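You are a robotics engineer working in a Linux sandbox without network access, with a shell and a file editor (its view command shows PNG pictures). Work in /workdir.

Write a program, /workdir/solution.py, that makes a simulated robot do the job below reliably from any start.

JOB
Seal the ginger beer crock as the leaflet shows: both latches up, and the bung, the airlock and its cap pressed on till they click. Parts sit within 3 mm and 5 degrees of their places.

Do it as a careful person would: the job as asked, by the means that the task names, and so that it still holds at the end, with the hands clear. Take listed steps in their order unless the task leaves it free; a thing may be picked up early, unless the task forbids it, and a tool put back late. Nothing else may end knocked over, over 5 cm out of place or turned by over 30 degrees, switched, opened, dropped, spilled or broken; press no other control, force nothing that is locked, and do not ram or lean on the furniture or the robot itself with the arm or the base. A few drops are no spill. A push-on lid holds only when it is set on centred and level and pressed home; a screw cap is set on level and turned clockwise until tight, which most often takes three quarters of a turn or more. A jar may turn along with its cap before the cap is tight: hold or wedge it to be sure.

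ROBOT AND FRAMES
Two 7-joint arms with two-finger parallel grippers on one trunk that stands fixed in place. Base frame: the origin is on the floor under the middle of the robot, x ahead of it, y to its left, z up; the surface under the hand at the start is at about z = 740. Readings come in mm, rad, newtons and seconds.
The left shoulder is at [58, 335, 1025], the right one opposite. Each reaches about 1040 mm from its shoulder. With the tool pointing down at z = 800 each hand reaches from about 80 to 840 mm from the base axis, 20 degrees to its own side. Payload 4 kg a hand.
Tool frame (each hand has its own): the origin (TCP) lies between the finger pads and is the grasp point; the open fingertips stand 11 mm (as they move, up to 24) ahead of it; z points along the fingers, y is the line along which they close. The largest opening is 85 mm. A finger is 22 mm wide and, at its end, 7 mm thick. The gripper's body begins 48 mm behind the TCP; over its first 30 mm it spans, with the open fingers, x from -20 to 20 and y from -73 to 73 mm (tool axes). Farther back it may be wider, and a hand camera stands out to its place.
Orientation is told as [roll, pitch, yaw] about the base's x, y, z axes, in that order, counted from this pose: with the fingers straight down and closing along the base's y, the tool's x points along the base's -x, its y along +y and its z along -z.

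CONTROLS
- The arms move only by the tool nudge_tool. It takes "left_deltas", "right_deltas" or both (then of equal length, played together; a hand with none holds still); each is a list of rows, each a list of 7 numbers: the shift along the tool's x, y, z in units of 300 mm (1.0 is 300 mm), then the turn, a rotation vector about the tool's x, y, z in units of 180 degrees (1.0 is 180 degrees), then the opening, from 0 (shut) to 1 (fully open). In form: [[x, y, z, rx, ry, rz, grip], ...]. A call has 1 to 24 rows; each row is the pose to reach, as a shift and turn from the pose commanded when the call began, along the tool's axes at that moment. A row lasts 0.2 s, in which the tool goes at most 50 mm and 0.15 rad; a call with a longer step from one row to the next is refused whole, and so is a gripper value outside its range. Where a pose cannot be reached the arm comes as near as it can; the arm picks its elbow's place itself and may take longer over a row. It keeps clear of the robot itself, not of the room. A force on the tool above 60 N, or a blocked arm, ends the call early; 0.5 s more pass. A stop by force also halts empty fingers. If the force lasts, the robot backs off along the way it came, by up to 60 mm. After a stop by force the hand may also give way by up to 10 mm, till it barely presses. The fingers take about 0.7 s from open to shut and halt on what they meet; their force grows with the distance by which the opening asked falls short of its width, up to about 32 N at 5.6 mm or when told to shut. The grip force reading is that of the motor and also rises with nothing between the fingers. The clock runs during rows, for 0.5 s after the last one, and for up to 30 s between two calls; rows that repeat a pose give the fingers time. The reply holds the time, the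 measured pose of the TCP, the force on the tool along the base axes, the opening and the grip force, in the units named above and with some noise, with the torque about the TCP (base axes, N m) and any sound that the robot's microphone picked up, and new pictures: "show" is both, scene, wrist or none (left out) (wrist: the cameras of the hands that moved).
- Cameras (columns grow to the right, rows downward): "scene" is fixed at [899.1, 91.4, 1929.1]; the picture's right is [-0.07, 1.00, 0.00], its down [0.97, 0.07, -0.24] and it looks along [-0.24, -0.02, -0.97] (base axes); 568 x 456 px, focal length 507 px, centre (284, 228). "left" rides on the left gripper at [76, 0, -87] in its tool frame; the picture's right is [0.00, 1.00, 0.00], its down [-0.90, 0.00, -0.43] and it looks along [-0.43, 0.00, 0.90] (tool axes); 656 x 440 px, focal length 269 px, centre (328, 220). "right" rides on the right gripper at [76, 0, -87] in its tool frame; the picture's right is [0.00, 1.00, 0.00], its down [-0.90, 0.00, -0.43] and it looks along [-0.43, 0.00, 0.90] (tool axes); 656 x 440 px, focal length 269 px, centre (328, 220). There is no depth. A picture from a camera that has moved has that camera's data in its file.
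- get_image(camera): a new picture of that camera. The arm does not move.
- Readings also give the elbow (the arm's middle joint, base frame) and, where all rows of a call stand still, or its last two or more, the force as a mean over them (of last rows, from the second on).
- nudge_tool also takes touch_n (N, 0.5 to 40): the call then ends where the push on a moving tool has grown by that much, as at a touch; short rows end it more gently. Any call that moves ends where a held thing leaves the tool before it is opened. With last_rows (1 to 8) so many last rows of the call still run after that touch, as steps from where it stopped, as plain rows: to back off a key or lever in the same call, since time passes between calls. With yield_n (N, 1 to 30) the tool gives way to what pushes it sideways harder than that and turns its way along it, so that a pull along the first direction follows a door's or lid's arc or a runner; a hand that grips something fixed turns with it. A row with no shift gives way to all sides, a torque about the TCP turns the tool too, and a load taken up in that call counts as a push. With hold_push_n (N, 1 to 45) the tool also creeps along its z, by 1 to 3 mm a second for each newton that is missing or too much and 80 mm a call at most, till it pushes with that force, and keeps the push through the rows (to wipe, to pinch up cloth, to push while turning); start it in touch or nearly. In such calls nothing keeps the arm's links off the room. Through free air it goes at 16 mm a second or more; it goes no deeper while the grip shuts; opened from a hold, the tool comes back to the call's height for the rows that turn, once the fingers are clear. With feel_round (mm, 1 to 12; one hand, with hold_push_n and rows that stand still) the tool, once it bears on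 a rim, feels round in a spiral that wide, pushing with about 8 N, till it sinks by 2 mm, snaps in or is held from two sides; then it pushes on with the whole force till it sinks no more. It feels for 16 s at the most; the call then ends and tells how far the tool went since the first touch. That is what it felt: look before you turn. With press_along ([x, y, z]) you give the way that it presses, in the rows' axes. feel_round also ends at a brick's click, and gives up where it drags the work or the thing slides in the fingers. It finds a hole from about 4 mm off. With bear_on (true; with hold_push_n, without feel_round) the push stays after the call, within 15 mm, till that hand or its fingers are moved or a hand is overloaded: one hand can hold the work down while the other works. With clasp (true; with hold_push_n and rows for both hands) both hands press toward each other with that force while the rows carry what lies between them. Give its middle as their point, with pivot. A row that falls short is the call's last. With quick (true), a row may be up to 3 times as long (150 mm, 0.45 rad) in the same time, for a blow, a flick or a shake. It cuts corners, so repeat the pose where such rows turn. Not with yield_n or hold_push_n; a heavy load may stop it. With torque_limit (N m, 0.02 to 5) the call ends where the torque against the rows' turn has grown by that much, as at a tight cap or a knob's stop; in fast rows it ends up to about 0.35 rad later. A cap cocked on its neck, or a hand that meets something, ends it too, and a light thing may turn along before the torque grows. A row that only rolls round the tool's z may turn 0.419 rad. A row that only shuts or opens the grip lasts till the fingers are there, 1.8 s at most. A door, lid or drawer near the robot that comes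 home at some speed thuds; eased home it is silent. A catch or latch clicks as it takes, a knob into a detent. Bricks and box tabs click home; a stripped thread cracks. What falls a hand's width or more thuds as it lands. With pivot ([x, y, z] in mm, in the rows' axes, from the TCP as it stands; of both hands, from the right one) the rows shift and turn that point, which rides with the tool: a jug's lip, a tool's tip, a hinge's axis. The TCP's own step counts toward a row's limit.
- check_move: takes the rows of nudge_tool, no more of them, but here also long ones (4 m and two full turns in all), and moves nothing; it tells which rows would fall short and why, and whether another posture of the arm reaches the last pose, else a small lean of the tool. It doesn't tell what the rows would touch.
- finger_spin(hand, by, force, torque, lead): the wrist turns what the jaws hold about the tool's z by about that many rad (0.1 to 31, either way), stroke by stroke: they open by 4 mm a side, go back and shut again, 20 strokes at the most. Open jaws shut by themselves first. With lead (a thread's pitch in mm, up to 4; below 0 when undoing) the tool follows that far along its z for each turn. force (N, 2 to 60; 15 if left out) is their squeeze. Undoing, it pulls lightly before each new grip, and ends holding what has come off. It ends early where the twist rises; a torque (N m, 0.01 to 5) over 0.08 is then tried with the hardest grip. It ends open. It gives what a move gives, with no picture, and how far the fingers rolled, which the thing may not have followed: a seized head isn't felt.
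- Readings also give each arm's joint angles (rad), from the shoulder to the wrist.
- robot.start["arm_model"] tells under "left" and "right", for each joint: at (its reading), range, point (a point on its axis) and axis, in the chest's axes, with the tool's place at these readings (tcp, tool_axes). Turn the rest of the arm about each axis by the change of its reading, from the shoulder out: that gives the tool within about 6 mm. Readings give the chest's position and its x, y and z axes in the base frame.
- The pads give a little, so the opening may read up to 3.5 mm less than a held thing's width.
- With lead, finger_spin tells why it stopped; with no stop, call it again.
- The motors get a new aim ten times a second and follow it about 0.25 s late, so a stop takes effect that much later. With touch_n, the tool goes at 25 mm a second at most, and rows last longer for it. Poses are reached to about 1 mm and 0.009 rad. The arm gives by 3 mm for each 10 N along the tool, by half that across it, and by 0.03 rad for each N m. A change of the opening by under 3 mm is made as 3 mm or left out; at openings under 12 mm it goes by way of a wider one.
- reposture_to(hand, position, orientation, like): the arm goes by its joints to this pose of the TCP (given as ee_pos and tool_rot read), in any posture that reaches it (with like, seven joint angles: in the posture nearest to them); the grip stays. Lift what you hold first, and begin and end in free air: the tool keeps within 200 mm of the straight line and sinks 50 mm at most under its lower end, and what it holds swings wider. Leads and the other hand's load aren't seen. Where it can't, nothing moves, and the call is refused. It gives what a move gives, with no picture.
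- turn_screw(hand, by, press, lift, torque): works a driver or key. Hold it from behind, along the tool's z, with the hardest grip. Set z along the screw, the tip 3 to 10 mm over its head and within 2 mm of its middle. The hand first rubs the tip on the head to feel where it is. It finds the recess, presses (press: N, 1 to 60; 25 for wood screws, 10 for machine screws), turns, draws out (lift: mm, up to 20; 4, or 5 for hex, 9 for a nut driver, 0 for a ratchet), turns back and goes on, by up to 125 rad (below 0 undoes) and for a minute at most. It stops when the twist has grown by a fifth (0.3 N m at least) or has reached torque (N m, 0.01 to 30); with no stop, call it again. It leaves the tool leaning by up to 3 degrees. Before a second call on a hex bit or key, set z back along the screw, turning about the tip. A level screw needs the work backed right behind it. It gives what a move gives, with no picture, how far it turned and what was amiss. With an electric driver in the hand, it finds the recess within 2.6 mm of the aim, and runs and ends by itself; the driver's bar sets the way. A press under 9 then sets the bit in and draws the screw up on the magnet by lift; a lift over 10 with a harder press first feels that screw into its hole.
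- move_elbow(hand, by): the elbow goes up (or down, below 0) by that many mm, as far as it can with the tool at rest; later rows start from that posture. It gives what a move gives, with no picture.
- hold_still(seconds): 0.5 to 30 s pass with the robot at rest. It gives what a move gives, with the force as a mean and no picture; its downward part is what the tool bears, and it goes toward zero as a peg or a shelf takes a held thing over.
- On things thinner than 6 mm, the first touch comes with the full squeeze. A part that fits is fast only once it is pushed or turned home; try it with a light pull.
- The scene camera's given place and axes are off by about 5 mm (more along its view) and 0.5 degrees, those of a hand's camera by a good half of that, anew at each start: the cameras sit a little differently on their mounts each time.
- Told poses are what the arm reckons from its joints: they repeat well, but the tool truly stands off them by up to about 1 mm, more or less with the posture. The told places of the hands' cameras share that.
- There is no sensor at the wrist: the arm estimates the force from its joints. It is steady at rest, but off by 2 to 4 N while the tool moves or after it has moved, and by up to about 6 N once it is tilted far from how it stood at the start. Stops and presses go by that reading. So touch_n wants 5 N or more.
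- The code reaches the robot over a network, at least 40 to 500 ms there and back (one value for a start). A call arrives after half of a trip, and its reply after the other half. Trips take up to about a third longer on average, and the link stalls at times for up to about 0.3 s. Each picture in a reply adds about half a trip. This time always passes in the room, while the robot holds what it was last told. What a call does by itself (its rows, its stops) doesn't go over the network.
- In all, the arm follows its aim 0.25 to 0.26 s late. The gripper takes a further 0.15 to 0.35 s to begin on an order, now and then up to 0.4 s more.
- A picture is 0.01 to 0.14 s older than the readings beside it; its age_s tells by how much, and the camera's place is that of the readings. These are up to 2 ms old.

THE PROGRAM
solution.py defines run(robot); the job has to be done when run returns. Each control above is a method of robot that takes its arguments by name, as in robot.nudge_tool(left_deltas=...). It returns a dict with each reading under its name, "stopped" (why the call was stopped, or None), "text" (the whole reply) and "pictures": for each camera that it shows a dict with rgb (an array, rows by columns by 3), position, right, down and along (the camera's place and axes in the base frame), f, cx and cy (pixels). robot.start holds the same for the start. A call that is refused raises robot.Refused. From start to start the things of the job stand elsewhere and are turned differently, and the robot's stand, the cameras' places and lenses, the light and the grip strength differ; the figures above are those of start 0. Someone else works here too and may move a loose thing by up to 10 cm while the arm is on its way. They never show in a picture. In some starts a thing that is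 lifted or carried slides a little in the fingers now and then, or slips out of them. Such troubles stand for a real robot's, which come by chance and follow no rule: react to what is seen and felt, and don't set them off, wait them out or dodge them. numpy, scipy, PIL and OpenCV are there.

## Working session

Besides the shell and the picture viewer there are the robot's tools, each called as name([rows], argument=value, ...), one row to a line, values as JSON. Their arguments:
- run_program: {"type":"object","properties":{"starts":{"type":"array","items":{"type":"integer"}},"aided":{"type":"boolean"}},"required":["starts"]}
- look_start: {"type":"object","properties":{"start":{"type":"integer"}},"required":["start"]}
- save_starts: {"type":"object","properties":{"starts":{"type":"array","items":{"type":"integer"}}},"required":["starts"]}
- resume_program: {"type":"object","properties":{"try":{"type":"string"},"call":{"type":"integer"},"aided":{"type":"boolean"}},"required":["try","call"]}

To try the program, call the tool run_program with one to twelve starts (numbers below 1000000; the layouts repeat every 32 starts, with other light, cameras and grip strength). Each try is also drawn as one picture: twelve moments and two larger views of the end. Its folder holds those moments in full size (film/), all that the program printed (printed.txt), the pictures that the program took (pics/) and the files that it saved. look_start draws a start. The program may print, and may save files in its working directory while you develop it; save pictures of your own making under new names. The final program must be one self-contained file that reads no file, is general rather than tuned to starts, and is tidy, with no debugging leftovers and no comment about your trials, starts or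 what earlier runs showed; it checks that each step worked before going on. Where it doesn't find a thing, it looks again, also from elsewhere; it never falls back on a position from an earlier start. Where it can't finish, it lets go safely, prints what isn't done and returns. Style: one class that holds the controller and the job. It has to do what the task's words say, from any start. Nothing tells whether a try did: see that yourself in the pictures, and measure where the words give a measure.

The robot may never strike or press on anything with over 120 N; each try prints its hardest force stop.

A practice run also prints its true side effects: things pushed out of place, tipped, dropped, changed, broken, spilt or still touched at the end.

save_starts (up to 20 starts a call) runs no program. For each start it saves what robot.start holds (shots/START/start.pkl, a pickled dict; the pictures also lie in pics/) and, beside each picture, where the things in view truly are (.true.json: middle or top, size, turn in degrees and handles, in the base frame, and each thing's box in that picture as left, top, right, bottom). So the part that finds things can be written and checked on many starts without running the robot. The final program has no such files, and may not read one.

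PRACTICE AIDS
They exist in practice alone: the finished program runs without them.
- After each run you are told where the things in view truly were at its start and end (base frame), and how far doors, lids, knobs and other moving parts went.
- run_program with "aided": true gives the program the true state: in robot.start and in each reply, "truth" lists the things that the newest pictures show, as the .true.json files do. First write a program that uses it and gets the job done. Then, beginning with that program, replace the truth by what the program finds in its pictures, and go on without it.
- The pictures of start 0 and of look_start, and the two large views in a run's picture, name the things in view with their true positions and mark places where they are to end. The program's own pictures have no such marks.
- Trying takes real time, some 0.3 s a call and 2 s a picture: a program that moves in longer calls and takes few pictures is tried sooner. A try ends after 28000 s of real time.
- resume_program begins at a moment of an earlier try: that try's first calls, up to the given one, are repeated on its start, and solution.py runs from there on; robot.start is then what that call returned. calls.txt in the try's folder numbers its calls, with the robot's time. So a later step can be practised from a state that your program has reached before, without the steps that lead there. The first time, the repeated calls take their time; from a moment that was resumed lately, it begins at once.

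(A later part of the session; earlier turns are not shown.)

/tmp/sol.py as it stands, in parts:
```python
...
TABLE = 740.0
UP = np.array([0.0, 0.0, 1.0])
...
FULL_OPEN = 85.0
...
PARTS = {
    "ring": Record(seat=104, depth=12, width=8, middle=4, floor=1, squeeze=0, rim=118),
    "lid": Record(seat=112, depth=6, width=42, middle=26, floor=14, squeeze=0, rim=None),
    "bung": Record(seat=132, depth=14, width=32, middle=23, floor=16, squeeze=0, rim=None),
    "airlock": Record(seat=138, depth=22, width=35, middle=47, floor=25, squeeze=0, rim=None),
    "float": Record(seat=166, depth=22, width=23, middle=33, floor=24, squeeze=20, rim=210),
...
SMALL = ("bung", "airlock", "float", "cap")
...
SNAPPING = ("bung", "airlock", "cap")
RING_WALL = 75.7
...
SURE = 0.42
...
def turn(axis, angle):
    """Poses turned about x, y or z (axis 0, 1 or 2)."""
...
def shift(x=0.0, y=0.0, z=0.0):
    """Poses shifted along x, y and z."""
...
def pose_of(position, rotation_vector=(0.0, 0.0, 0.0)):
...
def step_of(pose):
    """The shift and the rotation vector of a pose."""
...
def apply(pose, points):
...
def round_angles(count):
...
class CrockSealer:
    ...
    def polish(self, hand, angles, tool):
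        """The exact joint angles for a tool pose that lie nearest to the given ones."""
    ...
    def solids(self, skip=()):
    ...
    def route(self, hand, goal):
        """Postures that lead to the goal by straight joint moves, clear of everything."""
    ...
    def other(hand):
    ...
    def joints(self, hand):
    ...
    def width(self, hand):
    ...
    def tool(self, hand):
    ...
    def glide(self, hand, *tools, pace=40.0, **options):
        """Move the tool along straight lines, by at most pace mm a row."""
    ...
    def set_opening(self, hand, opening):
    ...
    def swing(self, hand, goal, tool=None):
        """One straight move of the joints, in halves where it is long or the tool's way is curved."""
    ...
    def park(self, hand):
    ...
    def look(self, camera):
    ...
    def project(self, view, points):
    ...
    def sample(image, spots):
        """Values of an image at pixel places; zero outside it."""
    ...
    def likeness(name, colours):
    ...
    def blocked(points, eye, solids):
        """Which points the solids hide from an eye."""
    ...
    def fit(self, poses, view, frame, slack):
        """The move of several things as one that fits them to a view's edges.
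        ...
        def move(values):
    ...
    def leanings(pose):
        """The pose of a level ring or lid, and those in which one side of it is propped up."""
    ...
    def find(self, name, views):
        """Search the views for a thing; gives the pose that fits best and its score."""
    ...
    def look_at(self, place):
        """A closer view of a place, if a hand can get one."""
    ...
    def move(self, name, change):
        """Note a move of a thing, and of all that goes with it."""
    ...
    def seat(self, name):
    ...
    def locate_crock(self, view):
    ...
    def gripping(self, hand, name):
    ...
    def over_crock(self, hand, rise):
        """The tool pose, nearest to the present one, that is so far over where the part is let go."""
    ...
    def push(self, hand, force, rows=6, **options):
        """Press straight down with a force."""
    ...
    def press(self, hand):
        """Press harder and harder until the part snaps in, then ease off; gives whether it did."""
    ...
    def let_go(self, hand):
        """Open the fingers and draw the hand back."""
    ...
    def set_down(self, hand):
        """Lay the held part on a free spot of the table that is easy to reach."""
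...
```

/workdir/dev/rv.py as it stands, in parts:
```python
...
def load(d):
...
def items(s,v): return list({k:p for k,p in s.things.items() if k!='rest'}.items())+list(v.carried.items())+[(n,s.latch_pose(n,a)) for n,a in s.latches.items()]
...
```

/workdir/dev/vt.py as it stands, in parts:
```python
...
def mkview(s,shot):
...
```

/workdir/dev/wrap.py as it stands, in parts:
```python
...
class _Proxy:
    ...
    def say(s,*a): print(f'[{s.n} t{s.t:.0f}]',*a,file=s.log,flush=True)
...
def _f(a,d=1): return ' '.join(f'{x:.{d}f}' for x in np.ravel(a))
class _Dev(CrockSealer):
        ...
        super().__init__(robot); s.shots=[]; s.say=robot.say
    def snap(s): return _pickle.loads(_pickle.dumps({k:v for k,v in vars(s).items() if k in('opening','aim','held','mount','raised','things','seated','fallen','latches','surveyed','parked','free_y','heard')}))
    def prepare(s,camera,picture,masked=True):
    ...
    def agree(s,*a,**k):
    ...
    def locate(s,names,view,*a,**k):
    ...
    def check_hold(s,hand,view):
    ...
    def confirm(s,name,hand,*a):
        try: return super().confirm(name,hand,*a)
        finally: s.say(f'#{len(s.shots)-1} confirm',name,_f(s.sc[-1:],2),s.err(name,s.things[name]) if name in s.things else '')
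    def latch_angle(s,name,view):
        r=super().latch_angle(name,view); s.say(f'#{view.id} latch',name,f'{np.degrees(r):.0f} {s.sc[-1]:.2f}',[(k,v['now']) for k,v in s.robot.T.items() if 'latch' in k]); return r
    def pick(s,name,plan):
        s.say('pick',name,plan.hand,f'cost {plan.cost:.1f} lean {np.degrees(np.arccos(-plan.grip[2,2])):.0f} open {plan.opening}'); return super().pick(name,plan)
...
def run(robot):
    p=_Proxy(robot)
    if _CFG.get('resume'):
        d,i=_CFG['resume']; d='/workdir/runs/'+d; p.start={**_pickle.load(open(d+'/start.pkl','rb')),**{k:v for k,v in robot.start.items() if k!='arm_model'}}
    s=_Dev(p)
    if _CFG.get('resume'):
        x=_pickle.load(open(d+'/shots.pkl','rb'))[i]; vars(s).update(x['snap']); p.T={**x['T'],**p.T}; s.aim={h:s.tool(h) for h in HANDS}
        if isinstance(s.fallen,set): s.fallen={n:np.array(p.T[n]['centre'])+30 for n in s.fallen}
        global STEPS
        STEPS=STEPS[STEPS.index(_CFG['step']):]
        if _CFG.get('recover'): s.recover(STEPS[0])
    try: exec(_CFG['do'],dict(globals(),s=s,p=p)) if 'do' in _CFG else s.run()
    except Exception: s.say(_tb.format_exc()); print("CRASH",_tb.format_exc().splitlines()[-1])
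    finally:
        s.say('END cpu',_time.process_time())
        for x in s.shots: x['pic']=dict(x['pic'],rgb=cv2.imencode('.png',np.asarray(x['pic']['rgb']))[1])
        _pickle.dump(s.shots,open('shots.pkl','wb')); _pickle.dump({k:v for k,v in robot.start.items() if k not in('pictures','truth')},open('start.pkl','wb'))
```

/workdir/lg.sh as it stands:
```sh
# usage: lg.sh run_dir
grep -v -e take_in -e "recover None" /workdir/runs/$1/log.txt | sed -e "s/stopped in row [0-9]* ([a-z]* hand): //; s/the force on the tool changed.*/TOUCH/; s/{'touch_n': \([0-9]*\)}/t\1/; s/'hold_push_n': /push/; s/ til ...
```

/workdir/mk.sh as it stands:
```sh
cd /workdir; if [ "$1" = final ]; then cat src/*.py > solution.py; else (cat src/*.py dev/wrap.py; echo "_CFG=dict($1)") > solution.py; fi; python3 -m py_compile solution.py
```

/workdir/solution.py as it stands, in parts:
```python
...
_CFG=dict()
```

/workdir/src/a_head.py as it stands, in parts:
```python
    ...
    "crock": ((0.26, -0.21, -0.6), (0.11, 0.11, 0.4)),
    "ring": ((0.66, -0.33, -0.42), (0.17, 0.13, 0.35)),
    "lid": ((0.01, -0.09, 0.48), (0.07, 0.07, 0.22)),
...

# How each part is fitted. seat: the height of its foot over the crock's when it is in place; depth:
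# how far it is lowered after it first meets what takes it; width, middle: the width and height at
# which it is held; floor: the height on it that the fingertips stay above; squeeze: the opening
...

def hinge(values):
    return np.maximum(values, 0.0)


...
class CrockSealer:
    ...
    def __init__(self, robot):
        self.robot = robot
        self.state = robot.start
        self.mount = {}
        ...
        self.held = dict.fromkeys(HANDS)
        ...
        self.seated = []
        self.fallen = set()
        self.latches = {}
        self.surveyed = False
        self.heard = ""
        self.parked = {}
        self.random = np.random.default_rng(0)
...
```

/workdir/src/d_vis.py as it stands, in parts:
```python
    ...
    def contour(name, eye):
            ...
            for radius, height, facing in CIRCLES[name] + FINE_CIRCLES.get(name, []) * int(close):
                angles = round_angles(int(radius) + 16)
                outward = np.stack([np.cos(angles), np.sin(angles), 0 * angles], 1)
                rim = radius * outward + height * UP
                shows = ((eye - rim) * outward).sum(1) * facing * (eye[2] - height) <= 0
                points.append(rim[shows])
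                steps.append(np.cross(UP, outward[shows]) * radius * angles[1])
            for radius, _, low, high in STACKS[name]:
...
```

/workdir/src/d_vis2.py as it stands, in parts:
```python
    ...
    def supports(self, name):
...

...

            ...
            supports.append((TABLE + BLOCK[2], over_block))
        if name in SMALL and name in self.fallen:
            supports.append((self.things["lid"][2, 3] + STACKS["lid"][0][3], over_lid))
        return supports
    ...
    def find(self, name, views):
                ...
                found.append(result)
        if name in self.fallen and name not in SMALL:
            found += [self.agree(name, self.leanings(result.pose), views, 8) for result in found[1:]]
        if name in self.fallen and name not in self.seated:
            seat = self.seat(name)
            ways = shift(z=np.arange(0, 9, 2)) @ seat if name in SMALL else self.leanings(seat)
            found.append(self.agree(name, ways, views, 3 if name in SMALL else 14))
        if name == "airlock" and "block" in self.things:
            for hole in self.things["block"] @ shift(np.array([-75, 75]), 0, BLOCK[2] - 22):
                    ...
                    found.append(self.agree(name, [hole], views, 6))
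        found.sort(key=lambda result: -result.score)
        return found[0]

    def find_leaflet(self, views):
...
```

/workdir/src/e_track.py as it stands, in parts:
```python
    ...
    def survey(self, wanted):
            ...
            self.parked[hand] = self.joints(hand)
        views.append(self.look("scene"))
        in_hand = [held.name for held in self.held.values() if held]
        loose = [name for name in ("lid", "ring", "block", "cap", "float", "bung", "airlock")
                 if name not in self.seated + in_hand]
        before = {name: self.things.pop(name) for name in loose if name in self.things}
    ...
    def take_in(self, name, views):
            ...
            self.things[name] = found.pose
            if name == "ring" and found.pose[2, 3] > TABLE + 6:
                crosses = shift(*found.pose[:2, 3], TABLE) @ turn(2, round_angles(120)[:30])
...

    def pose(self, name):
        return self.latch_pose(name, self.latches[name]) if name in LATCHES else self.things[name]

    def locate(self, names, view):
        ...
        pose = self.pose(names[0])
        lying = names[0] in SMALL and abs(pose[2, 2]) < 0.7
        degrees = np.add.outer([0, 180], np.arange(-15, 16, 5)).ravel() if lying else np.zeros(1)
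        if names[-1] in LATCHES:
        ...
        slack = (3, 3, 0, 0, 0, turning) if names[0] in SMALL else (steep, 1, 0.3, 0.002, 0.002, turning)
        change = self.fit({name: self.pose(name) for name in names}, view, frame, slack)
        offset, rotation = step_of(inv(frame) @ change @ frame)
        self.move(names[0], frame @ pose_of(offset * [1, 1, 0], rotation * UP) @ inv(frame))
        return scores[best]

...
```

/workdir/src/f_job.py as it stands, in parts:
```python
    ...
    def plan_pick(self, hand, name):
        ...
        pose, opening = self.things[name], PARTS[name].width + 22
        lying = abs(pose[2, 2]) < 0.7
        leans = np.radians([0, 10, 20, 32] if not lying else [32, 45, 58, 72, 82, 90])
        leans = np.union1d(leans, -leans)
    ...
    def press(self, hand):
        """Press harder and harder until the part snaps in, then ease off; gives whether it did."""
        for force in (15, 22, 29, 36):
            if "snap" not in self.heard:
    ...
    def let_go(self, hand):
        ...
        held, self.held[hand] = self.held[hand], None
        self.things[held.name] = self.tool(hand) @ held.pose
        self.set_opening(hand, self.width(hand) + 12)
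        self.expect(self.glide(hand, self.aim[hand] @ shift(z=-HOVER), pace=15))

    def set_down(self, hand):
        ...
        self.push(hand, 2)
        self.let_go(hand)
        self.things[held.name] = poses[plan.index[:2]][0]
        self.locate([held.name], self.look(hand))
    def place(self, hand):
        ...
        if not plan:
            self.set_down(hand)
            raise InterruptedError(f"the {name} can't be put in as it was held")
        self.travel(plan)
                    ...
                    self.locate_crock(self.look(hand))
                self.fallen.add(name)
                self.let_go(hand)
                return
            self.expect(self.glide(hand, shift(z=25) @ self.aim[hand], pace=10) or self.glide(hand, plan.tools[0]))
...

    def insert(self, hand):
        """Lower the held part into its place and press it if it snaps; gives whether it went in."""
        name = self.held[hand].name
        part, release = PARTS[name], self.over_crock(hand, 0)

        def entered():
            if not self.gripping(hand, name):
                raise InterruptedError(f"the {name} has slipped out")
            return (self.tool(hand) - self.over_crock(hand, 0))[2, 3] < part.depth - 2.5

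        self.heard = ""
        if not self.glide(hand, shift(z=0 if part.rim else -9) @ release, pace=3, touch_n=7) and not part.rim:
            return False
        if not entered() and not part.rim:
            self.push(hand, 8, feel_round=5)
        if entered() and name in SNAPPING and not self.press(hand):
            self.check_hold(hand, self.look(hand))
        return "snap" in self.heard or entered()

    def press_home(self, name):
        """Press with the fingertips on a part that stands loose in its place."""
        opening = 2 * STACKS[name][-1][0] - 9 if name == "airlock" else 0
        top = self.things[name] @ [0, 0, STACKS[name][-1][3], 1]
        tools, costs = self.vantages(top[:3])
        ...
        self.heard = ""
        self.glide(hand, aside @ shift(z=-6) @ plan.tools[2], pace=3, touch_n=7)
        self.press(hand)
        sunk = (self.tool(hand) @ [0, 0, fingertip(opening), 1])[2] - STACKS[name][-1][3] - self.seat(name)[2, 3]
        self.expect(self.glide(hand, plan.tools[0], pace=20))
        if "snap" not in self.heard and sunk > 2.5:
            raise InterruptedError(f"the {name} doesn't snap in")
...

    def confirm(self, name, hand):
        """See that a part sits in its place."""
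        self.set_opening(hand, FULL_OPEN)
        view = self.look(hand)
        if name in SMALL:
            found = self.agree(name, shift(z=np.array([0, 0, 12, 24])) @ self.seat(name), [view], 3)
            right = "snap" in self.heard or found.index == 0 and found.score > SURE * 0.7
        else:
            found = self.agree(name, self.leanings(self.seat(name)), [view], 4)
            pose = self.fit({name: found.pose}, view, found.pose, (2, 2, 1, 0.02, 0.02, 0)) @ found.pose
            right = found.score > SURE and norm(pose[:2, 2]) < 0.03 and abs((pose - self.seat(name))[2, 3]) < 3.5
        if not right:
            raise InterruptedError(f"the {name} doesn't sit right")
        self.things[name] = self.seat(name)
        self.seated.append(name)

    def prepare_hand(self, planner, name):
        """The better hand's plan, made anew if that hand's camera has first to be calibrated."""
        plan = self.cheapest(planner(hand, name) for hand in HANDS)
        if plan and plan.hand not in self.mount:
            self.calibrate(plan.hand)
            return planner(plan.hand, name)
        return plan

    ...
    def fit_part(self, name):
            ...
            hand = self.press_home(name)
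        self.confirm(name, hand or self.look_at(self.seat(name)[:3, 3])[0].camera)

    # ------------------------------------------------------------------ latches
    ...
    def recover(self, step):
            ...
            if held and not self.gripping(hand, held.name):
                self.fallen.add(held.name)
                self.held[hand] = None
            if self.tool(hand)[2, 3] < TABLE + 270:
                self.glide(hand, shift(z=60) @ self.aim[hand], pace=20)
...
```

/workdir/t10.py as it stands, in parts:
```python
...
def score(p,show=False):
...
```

```bash
cd /workdir; export OMP_NUM_THREADS=1; cat > t27.py <<'E'
from dev.rv import *
import re
F={"ring":(75.7,8),"lid":(50,10),"bung":(11,28),"float":(5,37),"cap":(12,15)}
A={}
for d in sorted(sum((glob.glob('runs/'+a) for a in sys.argv[1:]),[])):
    d=d[5:]; start,S=load(d)
    if d in('020_start26','020_start15'): continue
    L=open(f'runs/{d}/log.txt').read()
    C={k[2]:int(k[1]) for k in re.finditer(r'#(\d+) confirm (\w+)',L)}
    cal=[int(k[1]) for k in re.finditer(r'#(\d+) locate crock',L)]
    for n,i,tag in [('ring',cal[1],0),('ring',cal[4],0),('ring',C['ring'],1),('bung',C['lid'],0),('bung',C['bung'],1),('float',C['airlock'],0),('float',C['float'],1),('cap',C['float'],0),('cap',C['cap'],1)]:
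        s,v=at(start,S,i); 
        if not s.mount: s.mount=S[C['ring']]['snap']['mount']; s.things['crock']=S[C['ring']]['snap']['things']['crock'] if d!='019_start3' else s.things['crock']
        a=m.round_angles(24); P=m.apply(s.seat(n),np.stack([F[n][0]*np.cos(a),F[n][0]*np.sin(a),0*a+F[n][1]],1)); sp=s.project(v,P); ok=s.sample(v.free,sp)>.9
        if ok.sum()<3: print(d,n,tag,'hidden'); continue
        c=s.sample(v.colour,sp[ok]); A.setdefault((n,tag),[]).append([*np.median(c,0),s.likeness(n,c).mean()])
for k,a in A.items():
    a=np.array(a); print(k,len(a),'min',a.min(0),'med',np.median(a,0),'max',a.max(0))
E
python3 t27.py '019*' '020*'
```

```text
('ring', 0) 36 min [ 0.33 -0.52 -1.46  0.05] med [ 0.39 -0.33 -1.19  0.11] max [ 0.46 -0.23 -0.92  0.21]
('ring', 1) 18 min [ 0.76 -0.57 -0.67  0.37] med [ 0.82 -0.51 -0.4   0.48] max [ 0.84 -0.37 -0.16  0.8 ]
('bung', 0) 18 min [ 0.13 -0.32 -0.83  0.  ] med [ 0.26 -0.24 -0.68  0.01] max [ 0.33 -0.14 -0.49  0.07]
('bung', 1) 18 min [-0.04  0.04 -0.57  0.59] med [-0.02  0.06 -0.35  0.84] max [-0.01  0.06 -0.19  0.97]
('float', 0) 18 min [-0.06 -0.05 -0.34  0.11] med [-0.04  0.02  0.09  0.48] max [-0.    0.06  0.47  0.75]
('float', 1) 18 min [ 0.01 -0.04  0.19  0.72] med [ 0.01 -0.02  0.45  0.97] max [ 0.03 -0.01  0.56  0.99]
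('cap', 0) 18 min [-0.02 -0.04 -0.16  0.  ] med [-0.01 -0.01  0.25  0.  ] max [0.   0.01 0.34 0.  ]
('cap', 1) 18 min [ 0.59 -0.1  -0.81  0.2 ] med [ 1.2  -0.09 -0.57  0.88] max [ 1.27  0.   -0.25  0.93]
```

```bash
cd /workdir; export OMP_NUM_THREADS=1; python3 - <<'E'
from dev.ed import *
rep('"ring": ((0.66, -0.33, -0.42), (0.17, 0.13, 0.35)),','"ring": ((0.73, -0.41, -0.42), (0.17, 0.15, 0.35)),')
rep('''
# How each part is fitted.''','''# A circle on a part's upper face that has its colour: (radius, height).
FACES = {"ring": (75.7, 8.0), "lid": (55.0, 10.0), "bung": (11.0, 28.0), "float": (5.0, 37.0), "cap": (12.0, 15.0)}

# How each part is fitted.''')
rep("self.fallen = set()","self.let_go_at = {}")
rep('''def hinge(values):''','''def circle(radius, height, count):
    angles = round_angles(count)
    return np.stack([radius * np.cos(angles), radius * np.sin(angles), np.full(count, height)], 1)


def hinge(values):''')
rep('''                angles = round_angles(int(radius) + 16)
                outward = np.stack([np.cos(angles), np.sin(angles), 0 * angles], 1)
''','''                outward = circle(1.0, 0.0, int(radius) + 16)
''')
rep("radius * angles[1])","radius * 2 * np.pi / len(rim))")
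rep('''        if name in SMALL and name in self.fallen:
            supports''','''        if name in SMALL and name in self.let_go_at:
            supports''')
rep("name in SMALL and name in self.fallen:\n            lying","name in SMALL and self.upset:\n            lying")
rep("        self.surveyed = False\n","        self.surveyed = False\n        self.upset = False\n")
fn('leanings','''
    def tint(self, name, pose, views):
        """How well the colour seen on a part's upper face suits it: from 0 to 1."""
        if name not in FACES:
            return 1.0
        points, total, count = apply(pose, circle(*FACES[name], 24)), 0.0, 1e-6
        for view in views:
            eye, spots = self.eye(view)[:3, 3], self.project(view, points)
            weights = self.sample(view.free, spots) / norm(eye - pose[:3, 3]) ** 2 * 1e6
            weights *= ~self.blocked(points, eye, self.solids(skip=(name, "airlock")))
            total += weights @ self.sample(cv2.dilate(self.likeness(name, view.colour), np.ones((4, 4))), spots)
            count += weights.sum()
        return np.clip((total / count - 0.2) / 0.25, 0, 1)

    def tumbled(self, name, views):
        """The pose, at any height and slant, in which a dropped ring or lid best suits the colours in the views."""
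        edge, height = FACES["ring"][0], FACES[name][1] - 2
        radii = [edge] if name == "ring" else [45, edge - 2]
        marks = np.vstack([circle(radius, height, 20) for radius in radii + [edge + 14]])
        signs = np.repeat([1 / len(radii)] * len(radii) + [-0.6], 20)
        maps = [self.likeness(name, view.colour) * view.free for view in views]
        middle = np.append(self.let_go_at[name][:2], TABLE + 65)
        values = np.append(middle, [0, 0]) + self.random.uniform(-1, 1, (30000, 5)) * [220, 220, 70, 1, 1]
        for spread in (10, 8, 6, 4, 3, 2, 1.5, 1):
            poses = shift(*values[:, :3].T) @ turn(0, values[:, 3]) @ turn(1, values[:, 4])
            points = apply(poses, marks)
            scores = -0.02 * hinge(TABLE - points[:, -40:-20, 2].min(1))
            for view, image in zip(views, maps):
                pixel = norm(self.eye(view)[:3, 3] - middle) / view.f
                blur = np.hypot(spread, 0 if view.camera in self.mount else 3 * pixel) / pixel
                scores += self.sample(cv2.GaussianBlur(image, (0, 0), blur), self.project(view, points)) @ signs / pixel
            best = np.argsort(-scores)[:150 if spread > 5 else 20]
            values = np.repeat(values[best], 50, 0)
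            values += self.random.normal(0, spread, values.shape) * [1, 1, 1, 1 / edge, 1 / edge]
        return poses[best[0]]
''')
rep('''        if name in self.fallen and name not in SMALL:
            found += [self.agree(name, self.leanings(result.pose), views, 8) for result in found[1:]]
        if name in self.fallen and name not in self.seated:
            seat = self.seat(name)
            ways = shift(z=np.arange(0, 9, 2)) @ seat if name in SMALL else self.leanings(seat)
            found.append(self.agree(name, ways, views, 3 if name in SMALL else 14))
''','''        if name in self.let_go_at and name not in self.seated:
            seat, guesses = self.seat(name), []
            if name not in SMALL:
                guesses.append(([self.tumbled(name, views)], 0.95))
            if norm((self.let_go_at[name] - seat[:3, 3])[:2]) < 40:
                guesses.append((shift(z=np.arange(0, 9 if name in SMALL else 1, 2)) @ seat, 1.0))
            for poses, trust in guesses:
                found.append(self.agree(name, poses, views, 3))
                found[-1].score *= trust * self.tint(name, found[-1].pose, views)
''')
rep('''        found.sort(key=lambda result: -result.score)
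        return found[0]
''','''        return max(found, key=lambda result: result.score)
''')
rep('''        views.append(self.look("scene"))
''','''        views.append(self.look("scene"))
        if wanted in self.let_go_at and wanted not in self.things and not any(self.held.values()):
            views += self.look_at(np.append(self.let_go_at[wanted][:2], TABLE + 60))
''')
rep('''if name == "ring" and found.pose[2, 3] > TABLE + 6:''','''if name == "ring" and name not in self.let_go_at and found.pose[2, 3] > TABLE + 6:''')
rep('''        change = self.fit({name: self.pose(name) for name in names}, view, frame, slack)
        offset, rotation = step_of(inv(frame) @ change @ frame)
        self.move(names[0], frame @ pose_of(offset * [1, 1, 0], rotation * UP) @ inv(frame))
''','''        askew = names[0] in self.let_go_at and names[0] not in SMALL + tuple(self.seated)
        change = self.fit({name: self.pose(name) for name in names}, view, frame,
                          (3, 3, 3, 0.04, 0.04, 0) if askew else slack)
        offset, rotation = step_of(inv(frame) @ change @ frame)
        self.move(names[0], change if askew else frame @ pose_of(offset * [1, 1, 0], rotation * UP) @ inv(frame))
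''')
rep('''        lying = abs(pose[2, 2]) < 0.7
''','''        lying = self.lying(name)
''',2)
rep('''        lying = names[0] in SMALL and abs(pose[2, 2]) < 0.7
''','''        lying = self.lying(names[0])
''')
rep('''    def pose(self, name):
''','''    def lying(self, name):
        return name in SMALL and abs(self.things[name][2, 2]) < 0.7

    def pose(self, name):
''')
rep('''        self.things[held.name] = self.tool(hand) @ held.pose
''','''        self.things[held.name] = self.tool(hand) @ held.pose
        self.let_go_at[held.name] = self.things[held.name][:3, 3]
''')
rep('''                self.fallen.add(name)
                self.let_go(hand)
''','''                self.let_go(hand)
''')
rep('''        self.fallen.add(name)
        self.set_down(hand)
''','''        self.set_down(hand)
''')
rep('''                self.fallen.add(held.name)
                self.held[hand] = None
''','''                self.let_go_at[held.name] = (self.tool(hand) @ held.pose)[:3, 3]
                self.held[hand], self.upset = None, True
''')
fn('insert','''
    def insert(self, hand):
        """Lower the held part into its place and press it if it snaps; gives whether it went in."""
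        name = self.held[hand].name
        part, release = PARTS[name], self.over_crock(hand, 0)

        def within(height):
            if not self.gripping(hand, name):
                raise InterruptedError(f"the {name} has slipped out")
            return (self.tool(hand) - self.over_crock(hand, 0))[2, 3] < height

        self.heard, entered = "", 0.6 * part.depth
        touched = self.glide(hand, shift(z=0 if part.rim else -9) @ release, pace=3, touch_n=7)
        if part.rim or not touched:
            return bool(part.rim) and within(entered)
        if name in SNAPPING:
            self.push(hand, 15, rows=8)
        if not within(entered):
            self.push(hand, 15 if name in SNAPPING else 8, feel_round=5)
        if name in SNAPPING and within(entered) and not self.press(hand):
            self.check_hold(hand, self.look(hand))
        return "snap" in self.heard or within(3.6)
''')
rep("for force in (15, 22, 29, 36):","for force in (22, 29, 36):")
rep('''        self.glide(hand, aside @ shift(z=-6) @ plan.tools[2], pace=3, touch_n=7)
        self.press(hand)
        sunk =''','''        if self.glide(hand, aside @ plan.tools[2], pace=3, touch_n=7):
            self.press(hand)
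        sunk =''')
rep('''and sunk > 2.5:''','''and abs(sunk) > 2.5:''')
fn('confirm','''
    def confirm(self, name, hand):
        """See that a part sits in its place."""
        self.set_opening(hand, FULL_OPEN)
        view = self.look(hand)
        if name in SMALL:
            self.locate_crock(view)
            found = self.agree(name, shift(z=np.array([0, 0, 12, 24])) @ self.seat(name), [view], 3)
            right = "snap" in self.heard or found.index == 0 and found.score > SURE * 0.6
        else:
            tilts, ways = np.radians([0, 2, 4, 6, 9, 12, 16])[:, None], turn(2, round_angles(12))
            propped = shift(z=RING_WALL * np.sin(tilts)) @ ways @ turn(1, tilts) @ inv(ways)
            found = self.agree(name, self.seat(name) @ propped.reshape(-1, 4, 4), [view], 4)
            pose = self.fit({name: found.pose}, view, found.pose, (2, 2, 1, 0.02, 0.02, 0)) @ found.pose
            right = (found.score * self.tint(name, pose, [view]) > SURE and norm(pose[:2, 2]) < 0.03
                     and abs((pose - self.seat(name))[2, 3]) < 3.5)
        if not right:
            self.things.pop(name, None)
            self.upset = True
            raise InterruptedError(f"the {name} doesn't sit right")
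        self.things[name] = self.seat(name)
        self.seated.append(name)
''')
rep('''        self.confirm(name, hand or self.look_at(self.seat(name)[:3, 3])[0].camera)
''','''        for view in [] if hand else self.look_at(self.seat(name)[:3, 3]):
            hand = view.camera
        if not hand:
            raise InterruptedError(f"the {name} can't be looked at")
        self.confirm(name, hand)
''')
s=open('dev/wrap.py').read()
s=s.replace("'seated','fallen',","'seated','let_go_at','upset',")
s=s.replace("        if isinstance(s.fallen,set): s.fallen={n:np.array(p.T[n]['centre'])+30 for n in s.fallen}\n","        s.let_go_at.update({n:np.array(p.T[n]['centre'])+30 for n in x['snap'].get('fallen',())})\n")
s=s.replace("    def pick(s,name,plan):",'''    def tint(s,*a):
        r=super().tint(*a); s.lt=r; return r
    def place(s,hand):
        name=s.held[hand].name; s.dropped=getattr(s,'dropped',set())
        s.todrop=name in _CFG.get('drop',()) and name not in s.dropped; s.dropped.add(name)
        try: return super().place(hand)
        finally: s.todrop=False
    def travel(s,plan):
        if getattr(s,'todrop',False) and s.held[plan.hand]:
            s.todrop=False; h=plan.hand; s.park(s.other(h)); name=s.held[h].name
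            R=[s.joints(h)]+s.route(h,s.polish(h,plan.angles,plan.tools[0]))
            f=np.random.default_rng(int(abs(s.aim[h][0,3])*10)+_CFG.get('seed',0)).uniform(*_CFG.get('f',(0,1)))*(len(R)-1)
            for c in R[1:int(f)+1]: s.swing(h,c)
            k=min(int(f),len(R)-2); s.swing(h,R[k]+(R[k+1]-R[k])*(f-k))
            w=s.opening[h]; s.say('DROP',name,f'{f/(len(R)-1):.2f}',_f((s.tool(h)@s.held[h].pose)[:3,3],0))
            s.set_opening(h,min(s.width(h)+25,85)); s.set_opening(h,w); s.look('scene'); t=s.robot.T[name]; s.say('   lands',t['centre'],t['tilt'])
            raise InterruptedError('let fall for practice')
        return super().travel(plan)
    def pick(s,name,plan):''')
s=s.replace("_f(s.sc[-1:],2)","_f(s.sc[-1:]+[getattr(s,'lt',0)],2)")
open('dev/wrap.py','w').write(s)
E
sh mk.sh; cat > t28.py <<'E'
from dev.rv import *
import time
start,S=load('020_start26')
s,_=at(start,S,19); s.let_go_at={'ring':np.array([605,-238,880.])}; s.things.pop('ring',None)
T=S[19]['T']['ring']; print(T)
for I in ([16,17,18],[16,17,18,19]):
    V=[mkview(s,S[i]) for i in I]
    for k in range(3):
        t=time.time(); p=s.tumbled('ring',V); print(mid('ring',p)-T['centre'],np.degrees(np.arccos(p[2,2])).round(1),s.agree('ring',[p],V,3).score.round(2),s.tint('ring',p,V).round(2),s.tint('ring',s.seat('ring'),V).round(2),round(time.time()-t,1))
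    r=s.find('ring',V); print(r.score,mid('ring',r.pose)-T['centre'])
s.things['ring']=r.pose; s.locate(['ring'],V[-1]); p=s.things['ring'];print(mid('ring',p)-T['centre'],np.degrees(np.arccos(p[2,2])).round(1))
E
python3 t28.py; sed -n 1,30p t9.py
```

```text
{'name': 'sealing ring', 'centre': [650.0, -241.0, 778.0], 'size': [159.0, 159.0, 8.0], 'yaw': -68.0, 'tilt': 26, 'foot_top_z': [730.0, 826.0]}
[ 2.97 -0.92 -4.14] 25.1 0.78 1.0 0.0 0.5
[ 2.74 -1.03 -3.48] 26.0 0.79 1.0 0.0 0.4
[ 2.89 -0.81 -3.44] 26.3 0.79 1.0 0.0 0.4
0.7319934935050381 [ 5.63 -1.48 -4.38]
[ 2.73 -1.07 -2.48] 24.2 0.79 1.0 0.0 0.6
[ 3.06 -0.98 -2.52] 24.7 0.8 1.0 0.0 0.5
[ 2.83 -0.39 -1.16] 24.4 0.8 1.0 0.0 0.5
0.7447507463669106 [ 3.58 -1.82 -2.9 ]
[ 1.95 -2.67 -2.49] 26.3
from dev.vt import *
import time
from multiprocessing import Pool
m=load_sol('abcd')
def one(st):
    start,S=survey(st); P=poses(m,S[0]['T']); s=make(m,start); t=time.time()
    V=[mkview(s,x) for x in S if x['tag']!='park' or x['cam']=='scene']; out=f'{st} '
    for n in('leaflet','crock','lid','ring','block','cap','float','bung','airlock'):
        r=s.find_leaflet(V) if n=='leaflet' else s.find(n,V)
        if r.pose is None: out+=n[:3]+' NONE | '; continue
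        s.things[n]=r.pose
        e='?' if n not in P else '%.0f'%np.linalg.norm(r.pose[:3,3]-P[n][:3,3]) if n!='airlock' else '%.0f/%.0f'%(np.linalg.norm((r.pose-P[n])[:3]@[0,0,36,1]),np.degrees(np.arccos(np.clip(r.pose[:3,2]@P[n][:3,2],-1,1))))
        rest=0 if n=='leaflet' else (r.rest+[0])[0]
        out+=f'{n[:2]} {e} {r.score*100:.0f}/{rest*100:.0f}|'
        if n=='crock':
            sc=s.find_latches(V,5); T=S[0]['T']; L=T.get('left crock latch') or T['right crock latch']; d=np.array(L['pivot'][:2])-T['stoneware crock']['centre'][:2]
            out+='la %.0f %.0f|'%(np.degrees(np.arcsin(np.linalg.det([m.unit(d),s.things["crock"][:2,0]]))),sc*100)
    im=[draw(s,v,[(n,p) for n,p in s.things.items()]+[(n,s.latch_pose(n,a)) for n,a in s.latches.items()],mask=False) for v in V[3:]]
    return out+'%.0fs'%(time.time()-t),im
if __name__=='__main__':
    sts=[int(a) for a in sys.argv[1:]] or range(32,64)
    cv2.setNumThreads(1)
    with Pool(2) as p: R=p.map(one,sts)
    for o,_ in R: print(o)
    mont(sum([i for _,i in R[:4]],[]),'m.png',3,.9)
```

```bash
cd /workdir; sh mk.sh "drop=('ring','lid','bung','airlock','float','cap')"
```

```text
(no output)
```

run_program(starts=[28,29,30,31,53,54], aided=true)

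```text
start 28: the program ran to its end; ended at 659 s after 308 calls; force stops 0; side effects: none; picture: runs/022_start28/film.png
truly, at the start (base frame, mm): stoneware crock middle [581.0, -111.0, 799.0], turned -69.0 degrees; sealing ring middle [613.0, -482.0, 756.0], turned -105.0 degrees; crock lid middle [632.0, 172.0, 757.0], turned 110.0 degrees; airlock float middle [498.0, -305.0, 787.0], turned -102.0 degrees; rubber bung middle [449.0, -295.0, 783.0], turned -102.0 degrees; airlock middle [776.0, -472.0, 757.0], turned -170.0 degrees; airlock cap middle [542.0, -314.0, 776.0], turned -102.0 degrees; left crock latch middle [535.0, 5.0, 821.0], turned to 100.0 degrees (shut 0.0, open 100.0); right crock latch middle [626.0, -227.0, 821.0], turned to 100.0 degrees (shut 0.0, open 100.0); wooden parts block middle [523.0, -310.0, 754.0], turned -102.0 degrees; leaflet middle [857.0, -61.0, 873.0], turned -93.0 degrees; wooden cross rest middle [613.0, -482.0, 746.0], turned -105.0 degrees
truly, at the end (base frame, mm): stoneware crock middle [581.0, -111.0, 799.0], turned -68.0 degrees; crock lid middle [580.0, -110.0, 869.0], turned -34.0 degrees; airlock float middle [498.0, -305.0, 787.0], turned -102.0 degrees; airlock middle [776.0, -472.0, 757.0], turned -170.0 degrees; airlock cap middle [542.0, -314.0, 776.0], turned -102.0 degrees; right crock latch middle [614.0, -193.0, 859.0], turned to -0.0 degrees (shut 0.0, open 100.0); wooden parts block middle [523.0, -310.0, 754.0], turned -102.0 degrees; left crock latch middle [547.0, -29.0, 859.0], turned to -0.0 degrees (shut 0.0, open 100.0)
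truly, parts that move: left crock latch turns from 0 (shut) to 100 (open) degrees: 100 at the start, -0 to 100 on the way, -0 at the end; right crock latch turns from 0 (shut) to 100 (open) degrees: 100 at the start, -0 to 100 on the way, -0 at the end
ring: let fall for practice
lid: let fall for practice
bung: let fall for practice
bung: the bung isn't to be seen
bung: the bung isn't where it was
bung: the bung isn't where it was
bung: the bung isn't where it was
bung: the bung isn't where it was
bung: the fingers missed the bung
Not done: bung, airlock, float, cap.

start 29: the program ran to its end; ended at 320 s after 142 calls; force stops 0; side effects: crock seal is still touched; picture: runs/022_start29/film.png
truly, at the start (base frame, mm): stoneware crock middle [609.0, -94.0, 799.0], turned 39.0 degrees; sealing ring middle [710.0, -539.0, 756.0], turned -66.0 degrees; crock lid middle [758.0, 186.0, 757.0], turned 78.0 degrees; airlock float middle [711.0, -341.0, 787.0], turned -81.0 degrees; rubber bung middle [662.0, -349.0, 783.0], turned -81.0 degrees; airlock middle [989.0, -408.0, 757.0], turned -17.0 degrees; airlock cap middle [756.0, -334.0, 776.0], turned -81.0 degrees; right crock latch middle [706.0, -15.0, 821.0], turned to 100.0 degrees (shut 0.0, open 100.0); left crock latch middle [512.0, -172.0, 821.0], turned to 100.0 degrees (shut 0.0, open 100.0)
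truly, at the end (base frame, mm): stoneware crock middle [642.0, -41.0, 799.0], turned 40.0 degrees; sealing ring middle [234.0, -6.0, 744.0], turned -155.0 degrees; crock lid middle [758.0, 186.0, 757.0], turned 78.0 degrees; airlock float middle [711.0, -341.0, 787.0], turned -81.0 degrees; rubber bung middle [662.0, -349.0, 783.0], turned -80.0 degrees; airlock middle [989.0, -408.0, 757.0], turned -17.0 degrees; airlock cap middle [743.0, -335.0, 776.0], turned -113.0 degrees; left crock latch middle [546.0, -121.0, 821.0], turned to 100.0 degrees (shut 0.0, open 100.0)
truly, parts that move: right crock latch turns from 0 (shut) to 100 (open) degrees: 100 at the start, 100 to 100 on the way, 100 at the end; left crock latch turns from 0 (shut) to 100 (open) degrees: 100 at the start, 100 to 100 on the way, 100 at the end
ring: let fall for practice
ring: the crock isn't where it was
ring: stopped (right hand): the held thing left the tool; the commanded pose is now the measured one
ring: the ring isn't where it was
ring: the ring isn't to be seen
ring: the ring isn't where it was
ring: the ring isn't to be seen
Not done: ring, lid, first latch, second latch, bung, airlock, float, cap.

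start 30: the program ran to its end; ended at 776 s after 344 calls; force stops 0; side effects: none; picture: runs/022_start30/film.png
truly, at the start (base frame, mm): stoneware crock middle [617.0, 21.0, 799.0], turned 123.0 degrees; sealing ring middle [695.0, -344.0, 756.0], turned -88.0 degrees; crock lid middle [732.0, 312.0, 757.0], turned 25.0 degrees; airlock float middle [768.0, -166.0, 787.0], turned -92.0 degrees; rubber bung middle [718.0, -165.0, 783.0], turned -92.0 degrees; airlock middle [815.0, 62.0, 757.0], turned 76.0 degrees; airlock cap middle [813.0, -168.0, 776.0], turned -92.0 degrees; right crock latch middle [548.0, 125.0, 821.0], turned to 100.0 degrees (shut 0.0, open 100.0); left crock latch middle [686.0, -83.0, 821.0], turned to 100.0 degrees (shut 0.0, open 100.0)
truly, at the end (base frame, mm): stoneware crock middle [621.0, 16.0, 799.0], turned 123.0 degrees; sealing ring middle [620.0, 16.0, 848.0], turned -50.0 degrees; crock lid middle [623.0, 17.0, 869.0], turned -8.0 degrees; airlock float middle [768.0, -167.0, 787.0], turned -92.0 degrees; rubber bung middle [629.0, 15.0, 900.0], turned -146.0 degrees; airlock middle [815.0, 62.0, 757.0], turned 76.0 degrees; airlock cap middle [813.0, -169.0, 776.0], turned -92.0 degrees; right crock latch middle [572.0, 91.0, 859.0], turned to -0.0 degrees (shut 0.0, open 100.0)
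truly, parts that move: right crock latch turns from 0 (shut) to 100 (open) degrees: 100 at the start, -0 to 100 on the way, -0 at the end; left crock latch turns from 0 (shut) to 100 (open) degrees: 100 at the start, -0 to 100 on the way, -0 at the end
ring: let fall for practice
lid: let fall for practice
bung: let fall for practice
bung: the bung isn't where it was
bung: the bung doesn't snap in
bung: the bung doesn't snap in
bung: the bung doesn't snap in
bung: the bung doesn't snap in
bung: the bung doesn't snap in
Not done: bung, airlock, float, cap.

start 31: the program ran to its end; ended at 694 s after 342 calls; force stops 0; side effects: none; picture: runs/022_start31/film.png
truly, at the start (base frame, mm): stoneware crock middle [567.0, -65.0, 799.0], turned -121.0 degrees; sealing ring middle [613.0, -446.0, 756.0], turned -84.0 degrees; crock lid middle [688.0, 247.0, 757.0], turned 58.0 degrees; airlock float middle [657.0, -286.0, 787.0], turned -88.0 degrees; rubber bung middle [607.0, -287.0, 783.0], turned -88.0 degrees; airlock middle [784.0, -7.0, 757.0], turned 5.0 degrees; airlock cap middle [702.0, -284.0, 776.0], turned -88.0 degrees; right crock latch middle [503.0, -172.0, 821.0], turned to 100.0 degrees (shut 0.0, open 100.0); left crock latch middle [631.0, 42.0, 821.0], turned to 100.0 degrees (shut 0.0, open 100.0); wooden parts block middle [682.0, -285.0, 754.0], turned -88.0 degrees
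truly, at the end (base frame, mm): stoneware crock middle [650.0, -68.0, 799.0], turned -120.0 degrees; sealing ring middle [650.0, -67.0, 848.0], turned 4.0 degrees; crock lid middle [650.0, -68.0, 869.0], turned 1.0 degrees; airlock float middle [657.0, -286.0, 787.0], turned -88.0 degrees; rubber bung middle [650.0, -68.0, 886.0], turned -66.0 degrees; airlock middle [724.0, 30.0, 757.0], turned -22.0 degrees; airlock cap middle [702.0, -284.0, 776.0], turned -88.0 degrees; right crock latch middle [605.0, -145.0, 859.0], turned to -0.0 degrees (shut 0.0, open 100.0)
truly, parts that move: right crock latch turns from 0 (shut) to 100 (open) degrees: 100 at the start, -0 to 100 on the way, -0 at the end; left crock latch turns from 0 (shut) to 100 (open) degrees: 100 at the start, -0 to 100 on the way, -0 at the end
ring: the crock isn't where it was
ring: let fall for practice
lid: let fall for practice
bung: let fall for practice
airlock: let fall for practice
airlock: the airlock is out of reach
airlock: the airlock is out of reach
airlock: the airlock is out of reach
airlock: the airlock is out of reach
airlock: the airlock is out of reach
airlock: the airlock is out of reach
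Not done: airlock, float, cap.

start 53: the program ran to its end; ended at 770 s after 340 calls; force stops 0; side effects: none; picture: runs/022_start53/film.png
truly, at the start (base frame, mm): stoneware crock middle [621.0, 16.0, 799.0], turned -64.0 degrees; sealing ring middle [641.0, -346.0, 756.0], turned -85.0 degrees; crock lid middle [533.0, 305.0, 757.0], turned 66.0 degrees; airlock float middle [696.0, -181.0, 787.0], turned -91.0 degrees; rubber bung middle [646.0, -180.0, 783.0], turned -91.0 degrees; airlock middle [754.0, 219.0, 757.0], turned -35.0 degrees; airlock cap middle [741.0, -182.0, 776.0], turned -91.0 degrees; right crock latch middle [676.0, -96.0, 821.0], turned to 100.0 degrees (shut 0.0, open 100.0); left crock latch middle [567.0, 128.0, 821.0], turned to 100.0 degrees (shut 0.0, open 100.0); wooden parts block middle [721.0, -182.0, 754.0], turned -91.0 degrees; wooden cross rest middle [641.0, -346.0, 746.0], turned -85.0 degrees
truly, at the end (base frame, mm): stoneware crock middle [618.0, 20.0, 799.0], turned -63.0 degrees; sealing ring middle [620.0, 19.0, 848.0], turned 6.0 degrees; crock lid middle [617.0, 19.0, 869.0], turned -17.0 degrees; airlock float middle [696.0, -181.0, 787.0], turned -91.0 degrees; rubber bung middle [797.0, -70.0, 754.0], turned 162.0 degrees; airlock middle [754.0, 219.0, 757.0], turned -35.0 degrees; airlock cap middle [741.0, -182.0, 776.0], turned -91.0 degrees; left crock latch middle [577.0, 99.0, 859.0], turned to -0.0 degrees (shut 0.0, open 100.0)
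truly, parts that move: right crock latch turns from 0 (shut) to 100 (open) degrees: 100 at the start, -0 to 100 on the way, -0 at the end; left crock latch turns from 0 (shut) to 100 (open) degrees: 100 at the start, -0 to 100 on the way, -0 at the end
ring: let fall for practice
lid: let fall for practice
bung: let fall for practice
bung: the fingers missed the bung
bung: the fingers missed the bung
bung: the fingers missed the bung
bung: the fingers missed the bung
bung: the fingers missed the bung
bung: the fingers missed the bung
Not done: bung, airlock, float, cap.

start 54: the program ran to its end; ended at 622 s after 388 calls; force stops 0; side effects: none; picture: runs/022_start54/film.png
truly, at the start (base frame, mm): stoneware crock middle [684.0, -146.0, 799.0], turned 163.0 degrees; sealing ring middle [729.0, -551.0, 756.0], turned -89.0 degrees; crock lid middle [508.0, 87.0, 757.0], turned 172.0 degrees; airlock float middle [610.0, -340.0, 787.0], turned -90.0 degrees; rubber bung middle [560.0, -341.0, 783.0], turned -90.0 degrees; airlock middle [514.0, -411.0, 757.0], turned 129.0 degrees; airlock cap middle [655.0, -340.0, 776.0], turned -90.0 degrees; right crock latch middle [565.0, -110.0, 821.0], turned to 100.0 degrees (shut 0.0, open 100.0); wooden parts block middle [635.0, -340.0, 754.0], turned -90.0 degrees
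truly, at the end (base frame, mm): stoneware crock middle [685.0, -146.0, 799.0], turned 162.0 degrees; sealing ring middle [684.0, -147.0, 848.0], turned -62.0 degrees; crock lid middle [685.0, -147.0, 869.0], turned 134.0 degrees; airlock float middle [686.0, -150.0, 925.0], turned -73.0 degrees; rubber bung middle [685.0, -147.0, 886.0], turned -115.0 degrees; airlock middle [685.0, -147.0, 914.0], turned 166.0 degrees; airlock cap middle [685.0, -147.0, 946.0], turned -163.0 degrees; right crock latch middle [600.0, -119.0, 859.0], turned to -0.0 degrees (shut 0.0, open 100.0)
truly, parts that move: right crock latch turns from 0 (shut) to 100 (open) degrees: 100 at the start, -0 to 100 on the way, -0 at the end; left crock latch turns from 0 (shut) to 100 (open) degrees: 100 at the start, 0 to 100 on the way, -0 at the end
ring: let fall for practice
lid: let fall for practice
lid: stopped in row 4 (right hand): the held thing left the tool; the commanded pose is now the measured one
bung: let fall for practice
airlock: let fall for practice
float: let fall for practice
cap: let fall for practice
The crock is sealed.
```

```bash
cd /workdir; for d in runs/022*; do echo $d; grep -h -e DROP -e lands -e CRASH -e Error $d/log.txt | sed 's/\[[0-9]* t[0-9]*\] //' | tr '\n' ' ' | sed 's/DROP/\n/g'; echo; done
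```

```text
runs/022_start28

 ring 0.12 624 -436 868    lands [629.0, -433.0, 764.0] 7 
 lid 0.62 601 43 907    lands [608.0, 69.0, 757.0] 0 
 bung 0.37 512 -236 898    lands [630.0, -212.0, 754.0] 180 
runs/022_start29

 ring 0.46 703 -317 885    lands [709.0, -321.0, 773.0] 0 
runs/022_start30

 ring 0.19 699 -273 869    lands [694.0, -281.0, 751.0] 5 
 lid 0.40 689 236 878    lands [690.0, 236.0, 757.0] 0 
 bung 0.61 669 -84 919    lands [738.0, -111.0, 754.0] 180 
runs/022_start31

 ring 0.15 638 -397 869    lands [640.0, -391.0, 764.0] 7 
 lid 0.04 689 242 854    lands [689.0, 242.0, 757.0] 0 
 bung 0.39 638 -208 897    lands [639.0, -208.0, 754.0] 0 
 airlock 0.39 687 -21 966    lands [724.0, 30.0, 757.0] 90 
runs/022_start53

 ring 0.95 629 -5 909    lands [626.0, 1.0, 857.0] 16 
 lid 0.65 577 214 911    lands [589.0, 228.0, 757.0] 0 
 bung 0.67 681 -26 944    lands [723.0, -129.0, 754.0] 180 
runs/022_start54

 ring 0.11 737 -506 867    lands [732.0, -504.0, 752.0] 6 
 lid 0.17 567 30 871    lands [567.0, 30.0, 757.0] 0 
 bung 0.67 665 -217 916    lands [664.0, -216.0, 876.0] 0 
 airlock 0.53 774 -246 996    lands [799.0, -421.0, 757.0] 91 
 float 0.39 639 -249 966    lands [643.0, -247.0, 758.0] 0 
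 cap 0.68 707 -241 1013    lands [658.0, -320.0, 776.0] 0 
```

```bash
cd /workdir; cat > t29.py <<'E'
import pickle,glob,sys,numpy as np
for d in sorted(sum((glob.glob('runs/'+a) for a in sys.argv[1:]),[])):
    S=pickle.load(open(d+'/shots.pkl','rb')); out=[]; last=None
    for i,x in enumerate(S):
        T=x['T']
        if 'float' in T and 'airlock' in T and 920<T['float']['centre'][2]<955 and np.hypot(*np.subtract(T['float']['centre'],T['airlock']['centre'])[:2])<8:
            held=[h.name[0] for h in x['snap']['held'].values() if h]
            e=tuple(int(a) for a in np.subtract(T['float']['centre'],T['airlock']['centre']))+(T['float']['tilt'],T['airlock']['tilt'])
            if e!=last: out.append(f'{i}{"".join(held)}:{e}'); last=e
    if out: print(d[5:],' '.join(out).replace(', ',','))
E
python3 t29.py '019*' '02*'; sh lg.sh 022_start54 | awk '/===== float/,/===== cap/' | tail -14
```

```text
019_start0 63:(2,1,11,0,0) 70:(2,1,11,1,1)
019_start1 69:(0,0,11,1,1) 76:(-1,1,11,0,0)
019_start16 64:(-1,0,11,1,1) 71:(0,0,11,1,1)
019_start3 83:(-1,-1,10,1,2) 90:(-1,-1,10,1,1)
019_start4 84:(0,2,11,1,1) 91:(0,2,10,1,1)
019_start5 60:(0,0,11,1,1)
019_start6 58:(-1,1,11,1,1)
019_start8 79:(-3,0,11,0,0) 86:(-2,1,11,0,0)
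020_start11 57f:(-1,0,32,2,1) 58:(-2,-1,11,1,1) 65:(-1,-1,11,0,0)
020_start12 80f:(1,1,32,2,1) 81:(1,1,11,1,1) 88:(1,1,11,0,0)
020_start17 63f:(0,-1,33,0,1) 64:(0,-1,11,1,1) 71:(0,-2,11,1,1)
020_start18 57f:(0,1,33,2,0) 58:(1,2,11,0,0) 65:(0,1,11,1,1)
020_start21 63f:(0,0,32,0,0) 64:(0,0,11,0,0)
020_start22 63f:(0,0,32,1,1) 64:(0,1,11,1,1) 71:(0,2,11,0,0)
020_start23 70f:(1,2,35,2,0) 71:(2,2,11,0,0) 78:(1,1,11,0,0)
020_start24 51f:(1,0,34,0,0) 52:(1,0,11,0,0)
020_start25 62f:(1,1,31,2,0) 63:(1,1,11,0,0) 70:(0,1,11,1,1)
020_start27 57f:(0,0,32,2,0) 58:(-1,-1,11,0,0) 65:(-2,0,11,0,0)
022_start54 103f:(1,-3,35,2,0) 104:(1,-3,11,0,0) 120:(1,-3,11,0,1)
[311 t519] #97 locate float 0.74 644.1 -248.2 740.0 err 1.1 -1.2 0.5
[313 t520] #98 locate float 0.79 644.5 -248.4 740.0 err 1.5 -1.4 0.5
[315 t523]    r t12 [643.1, -253.2, 790.2] F [0, -2, 1] w 45.1  
[317 t525] #99 hold float 0.40 d -1.7 0.0 0.4 w 22.9 err -0.1 0.5 -0.3 tilt 2.0/0 true 5.4 -0.3 31.2
[320 t528] #100 hold float 0.48 d 0.7 -0.0 0.1 w 22.9 err 0.8 0.1 0.4 true 5.5 0.7 32.3
[323 t532] #101 hold float 0.40 d -2.7 -0.0 -0.1 w 22.9 err 0.8 1.7 -1.4 tilt 2.1/4 true 4.3 0.3 29.7
[323 t532] #101 locate lid airlock 0.76 686.3 -148.3 852.0 err 1.3 -1.3 0.0
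[326 t535] #102 hold float 0.41 d -0.0 -0.0 0.0 w 22.9 err 0.9 2.1 -2.1 tilt 0.2/2 true 4.6 0.2 29.0
[326 t535] #102 locate lid airlock 0.74 686.2 -148.5 852.0 err 1.2 -1.5 0.0
[328 t539]    r t7 [684.6, -155.1, 978.0] F [-1, 0, -1] w 22.9  
[329 t539] #103 locate lid airlock 0.73 686.1 -148.5 852.0 err 1.1 -1.5 0.0
[333 t544] #104 locate lid airlock 0.77 685.9 -148.5 852.0 err 0.9 -1.5 0.0
[333 t544] #104 confirm float 0.34 1.00 err -0.1 1.5 -0.5
[333 t544] ===== cap cpu 94
```

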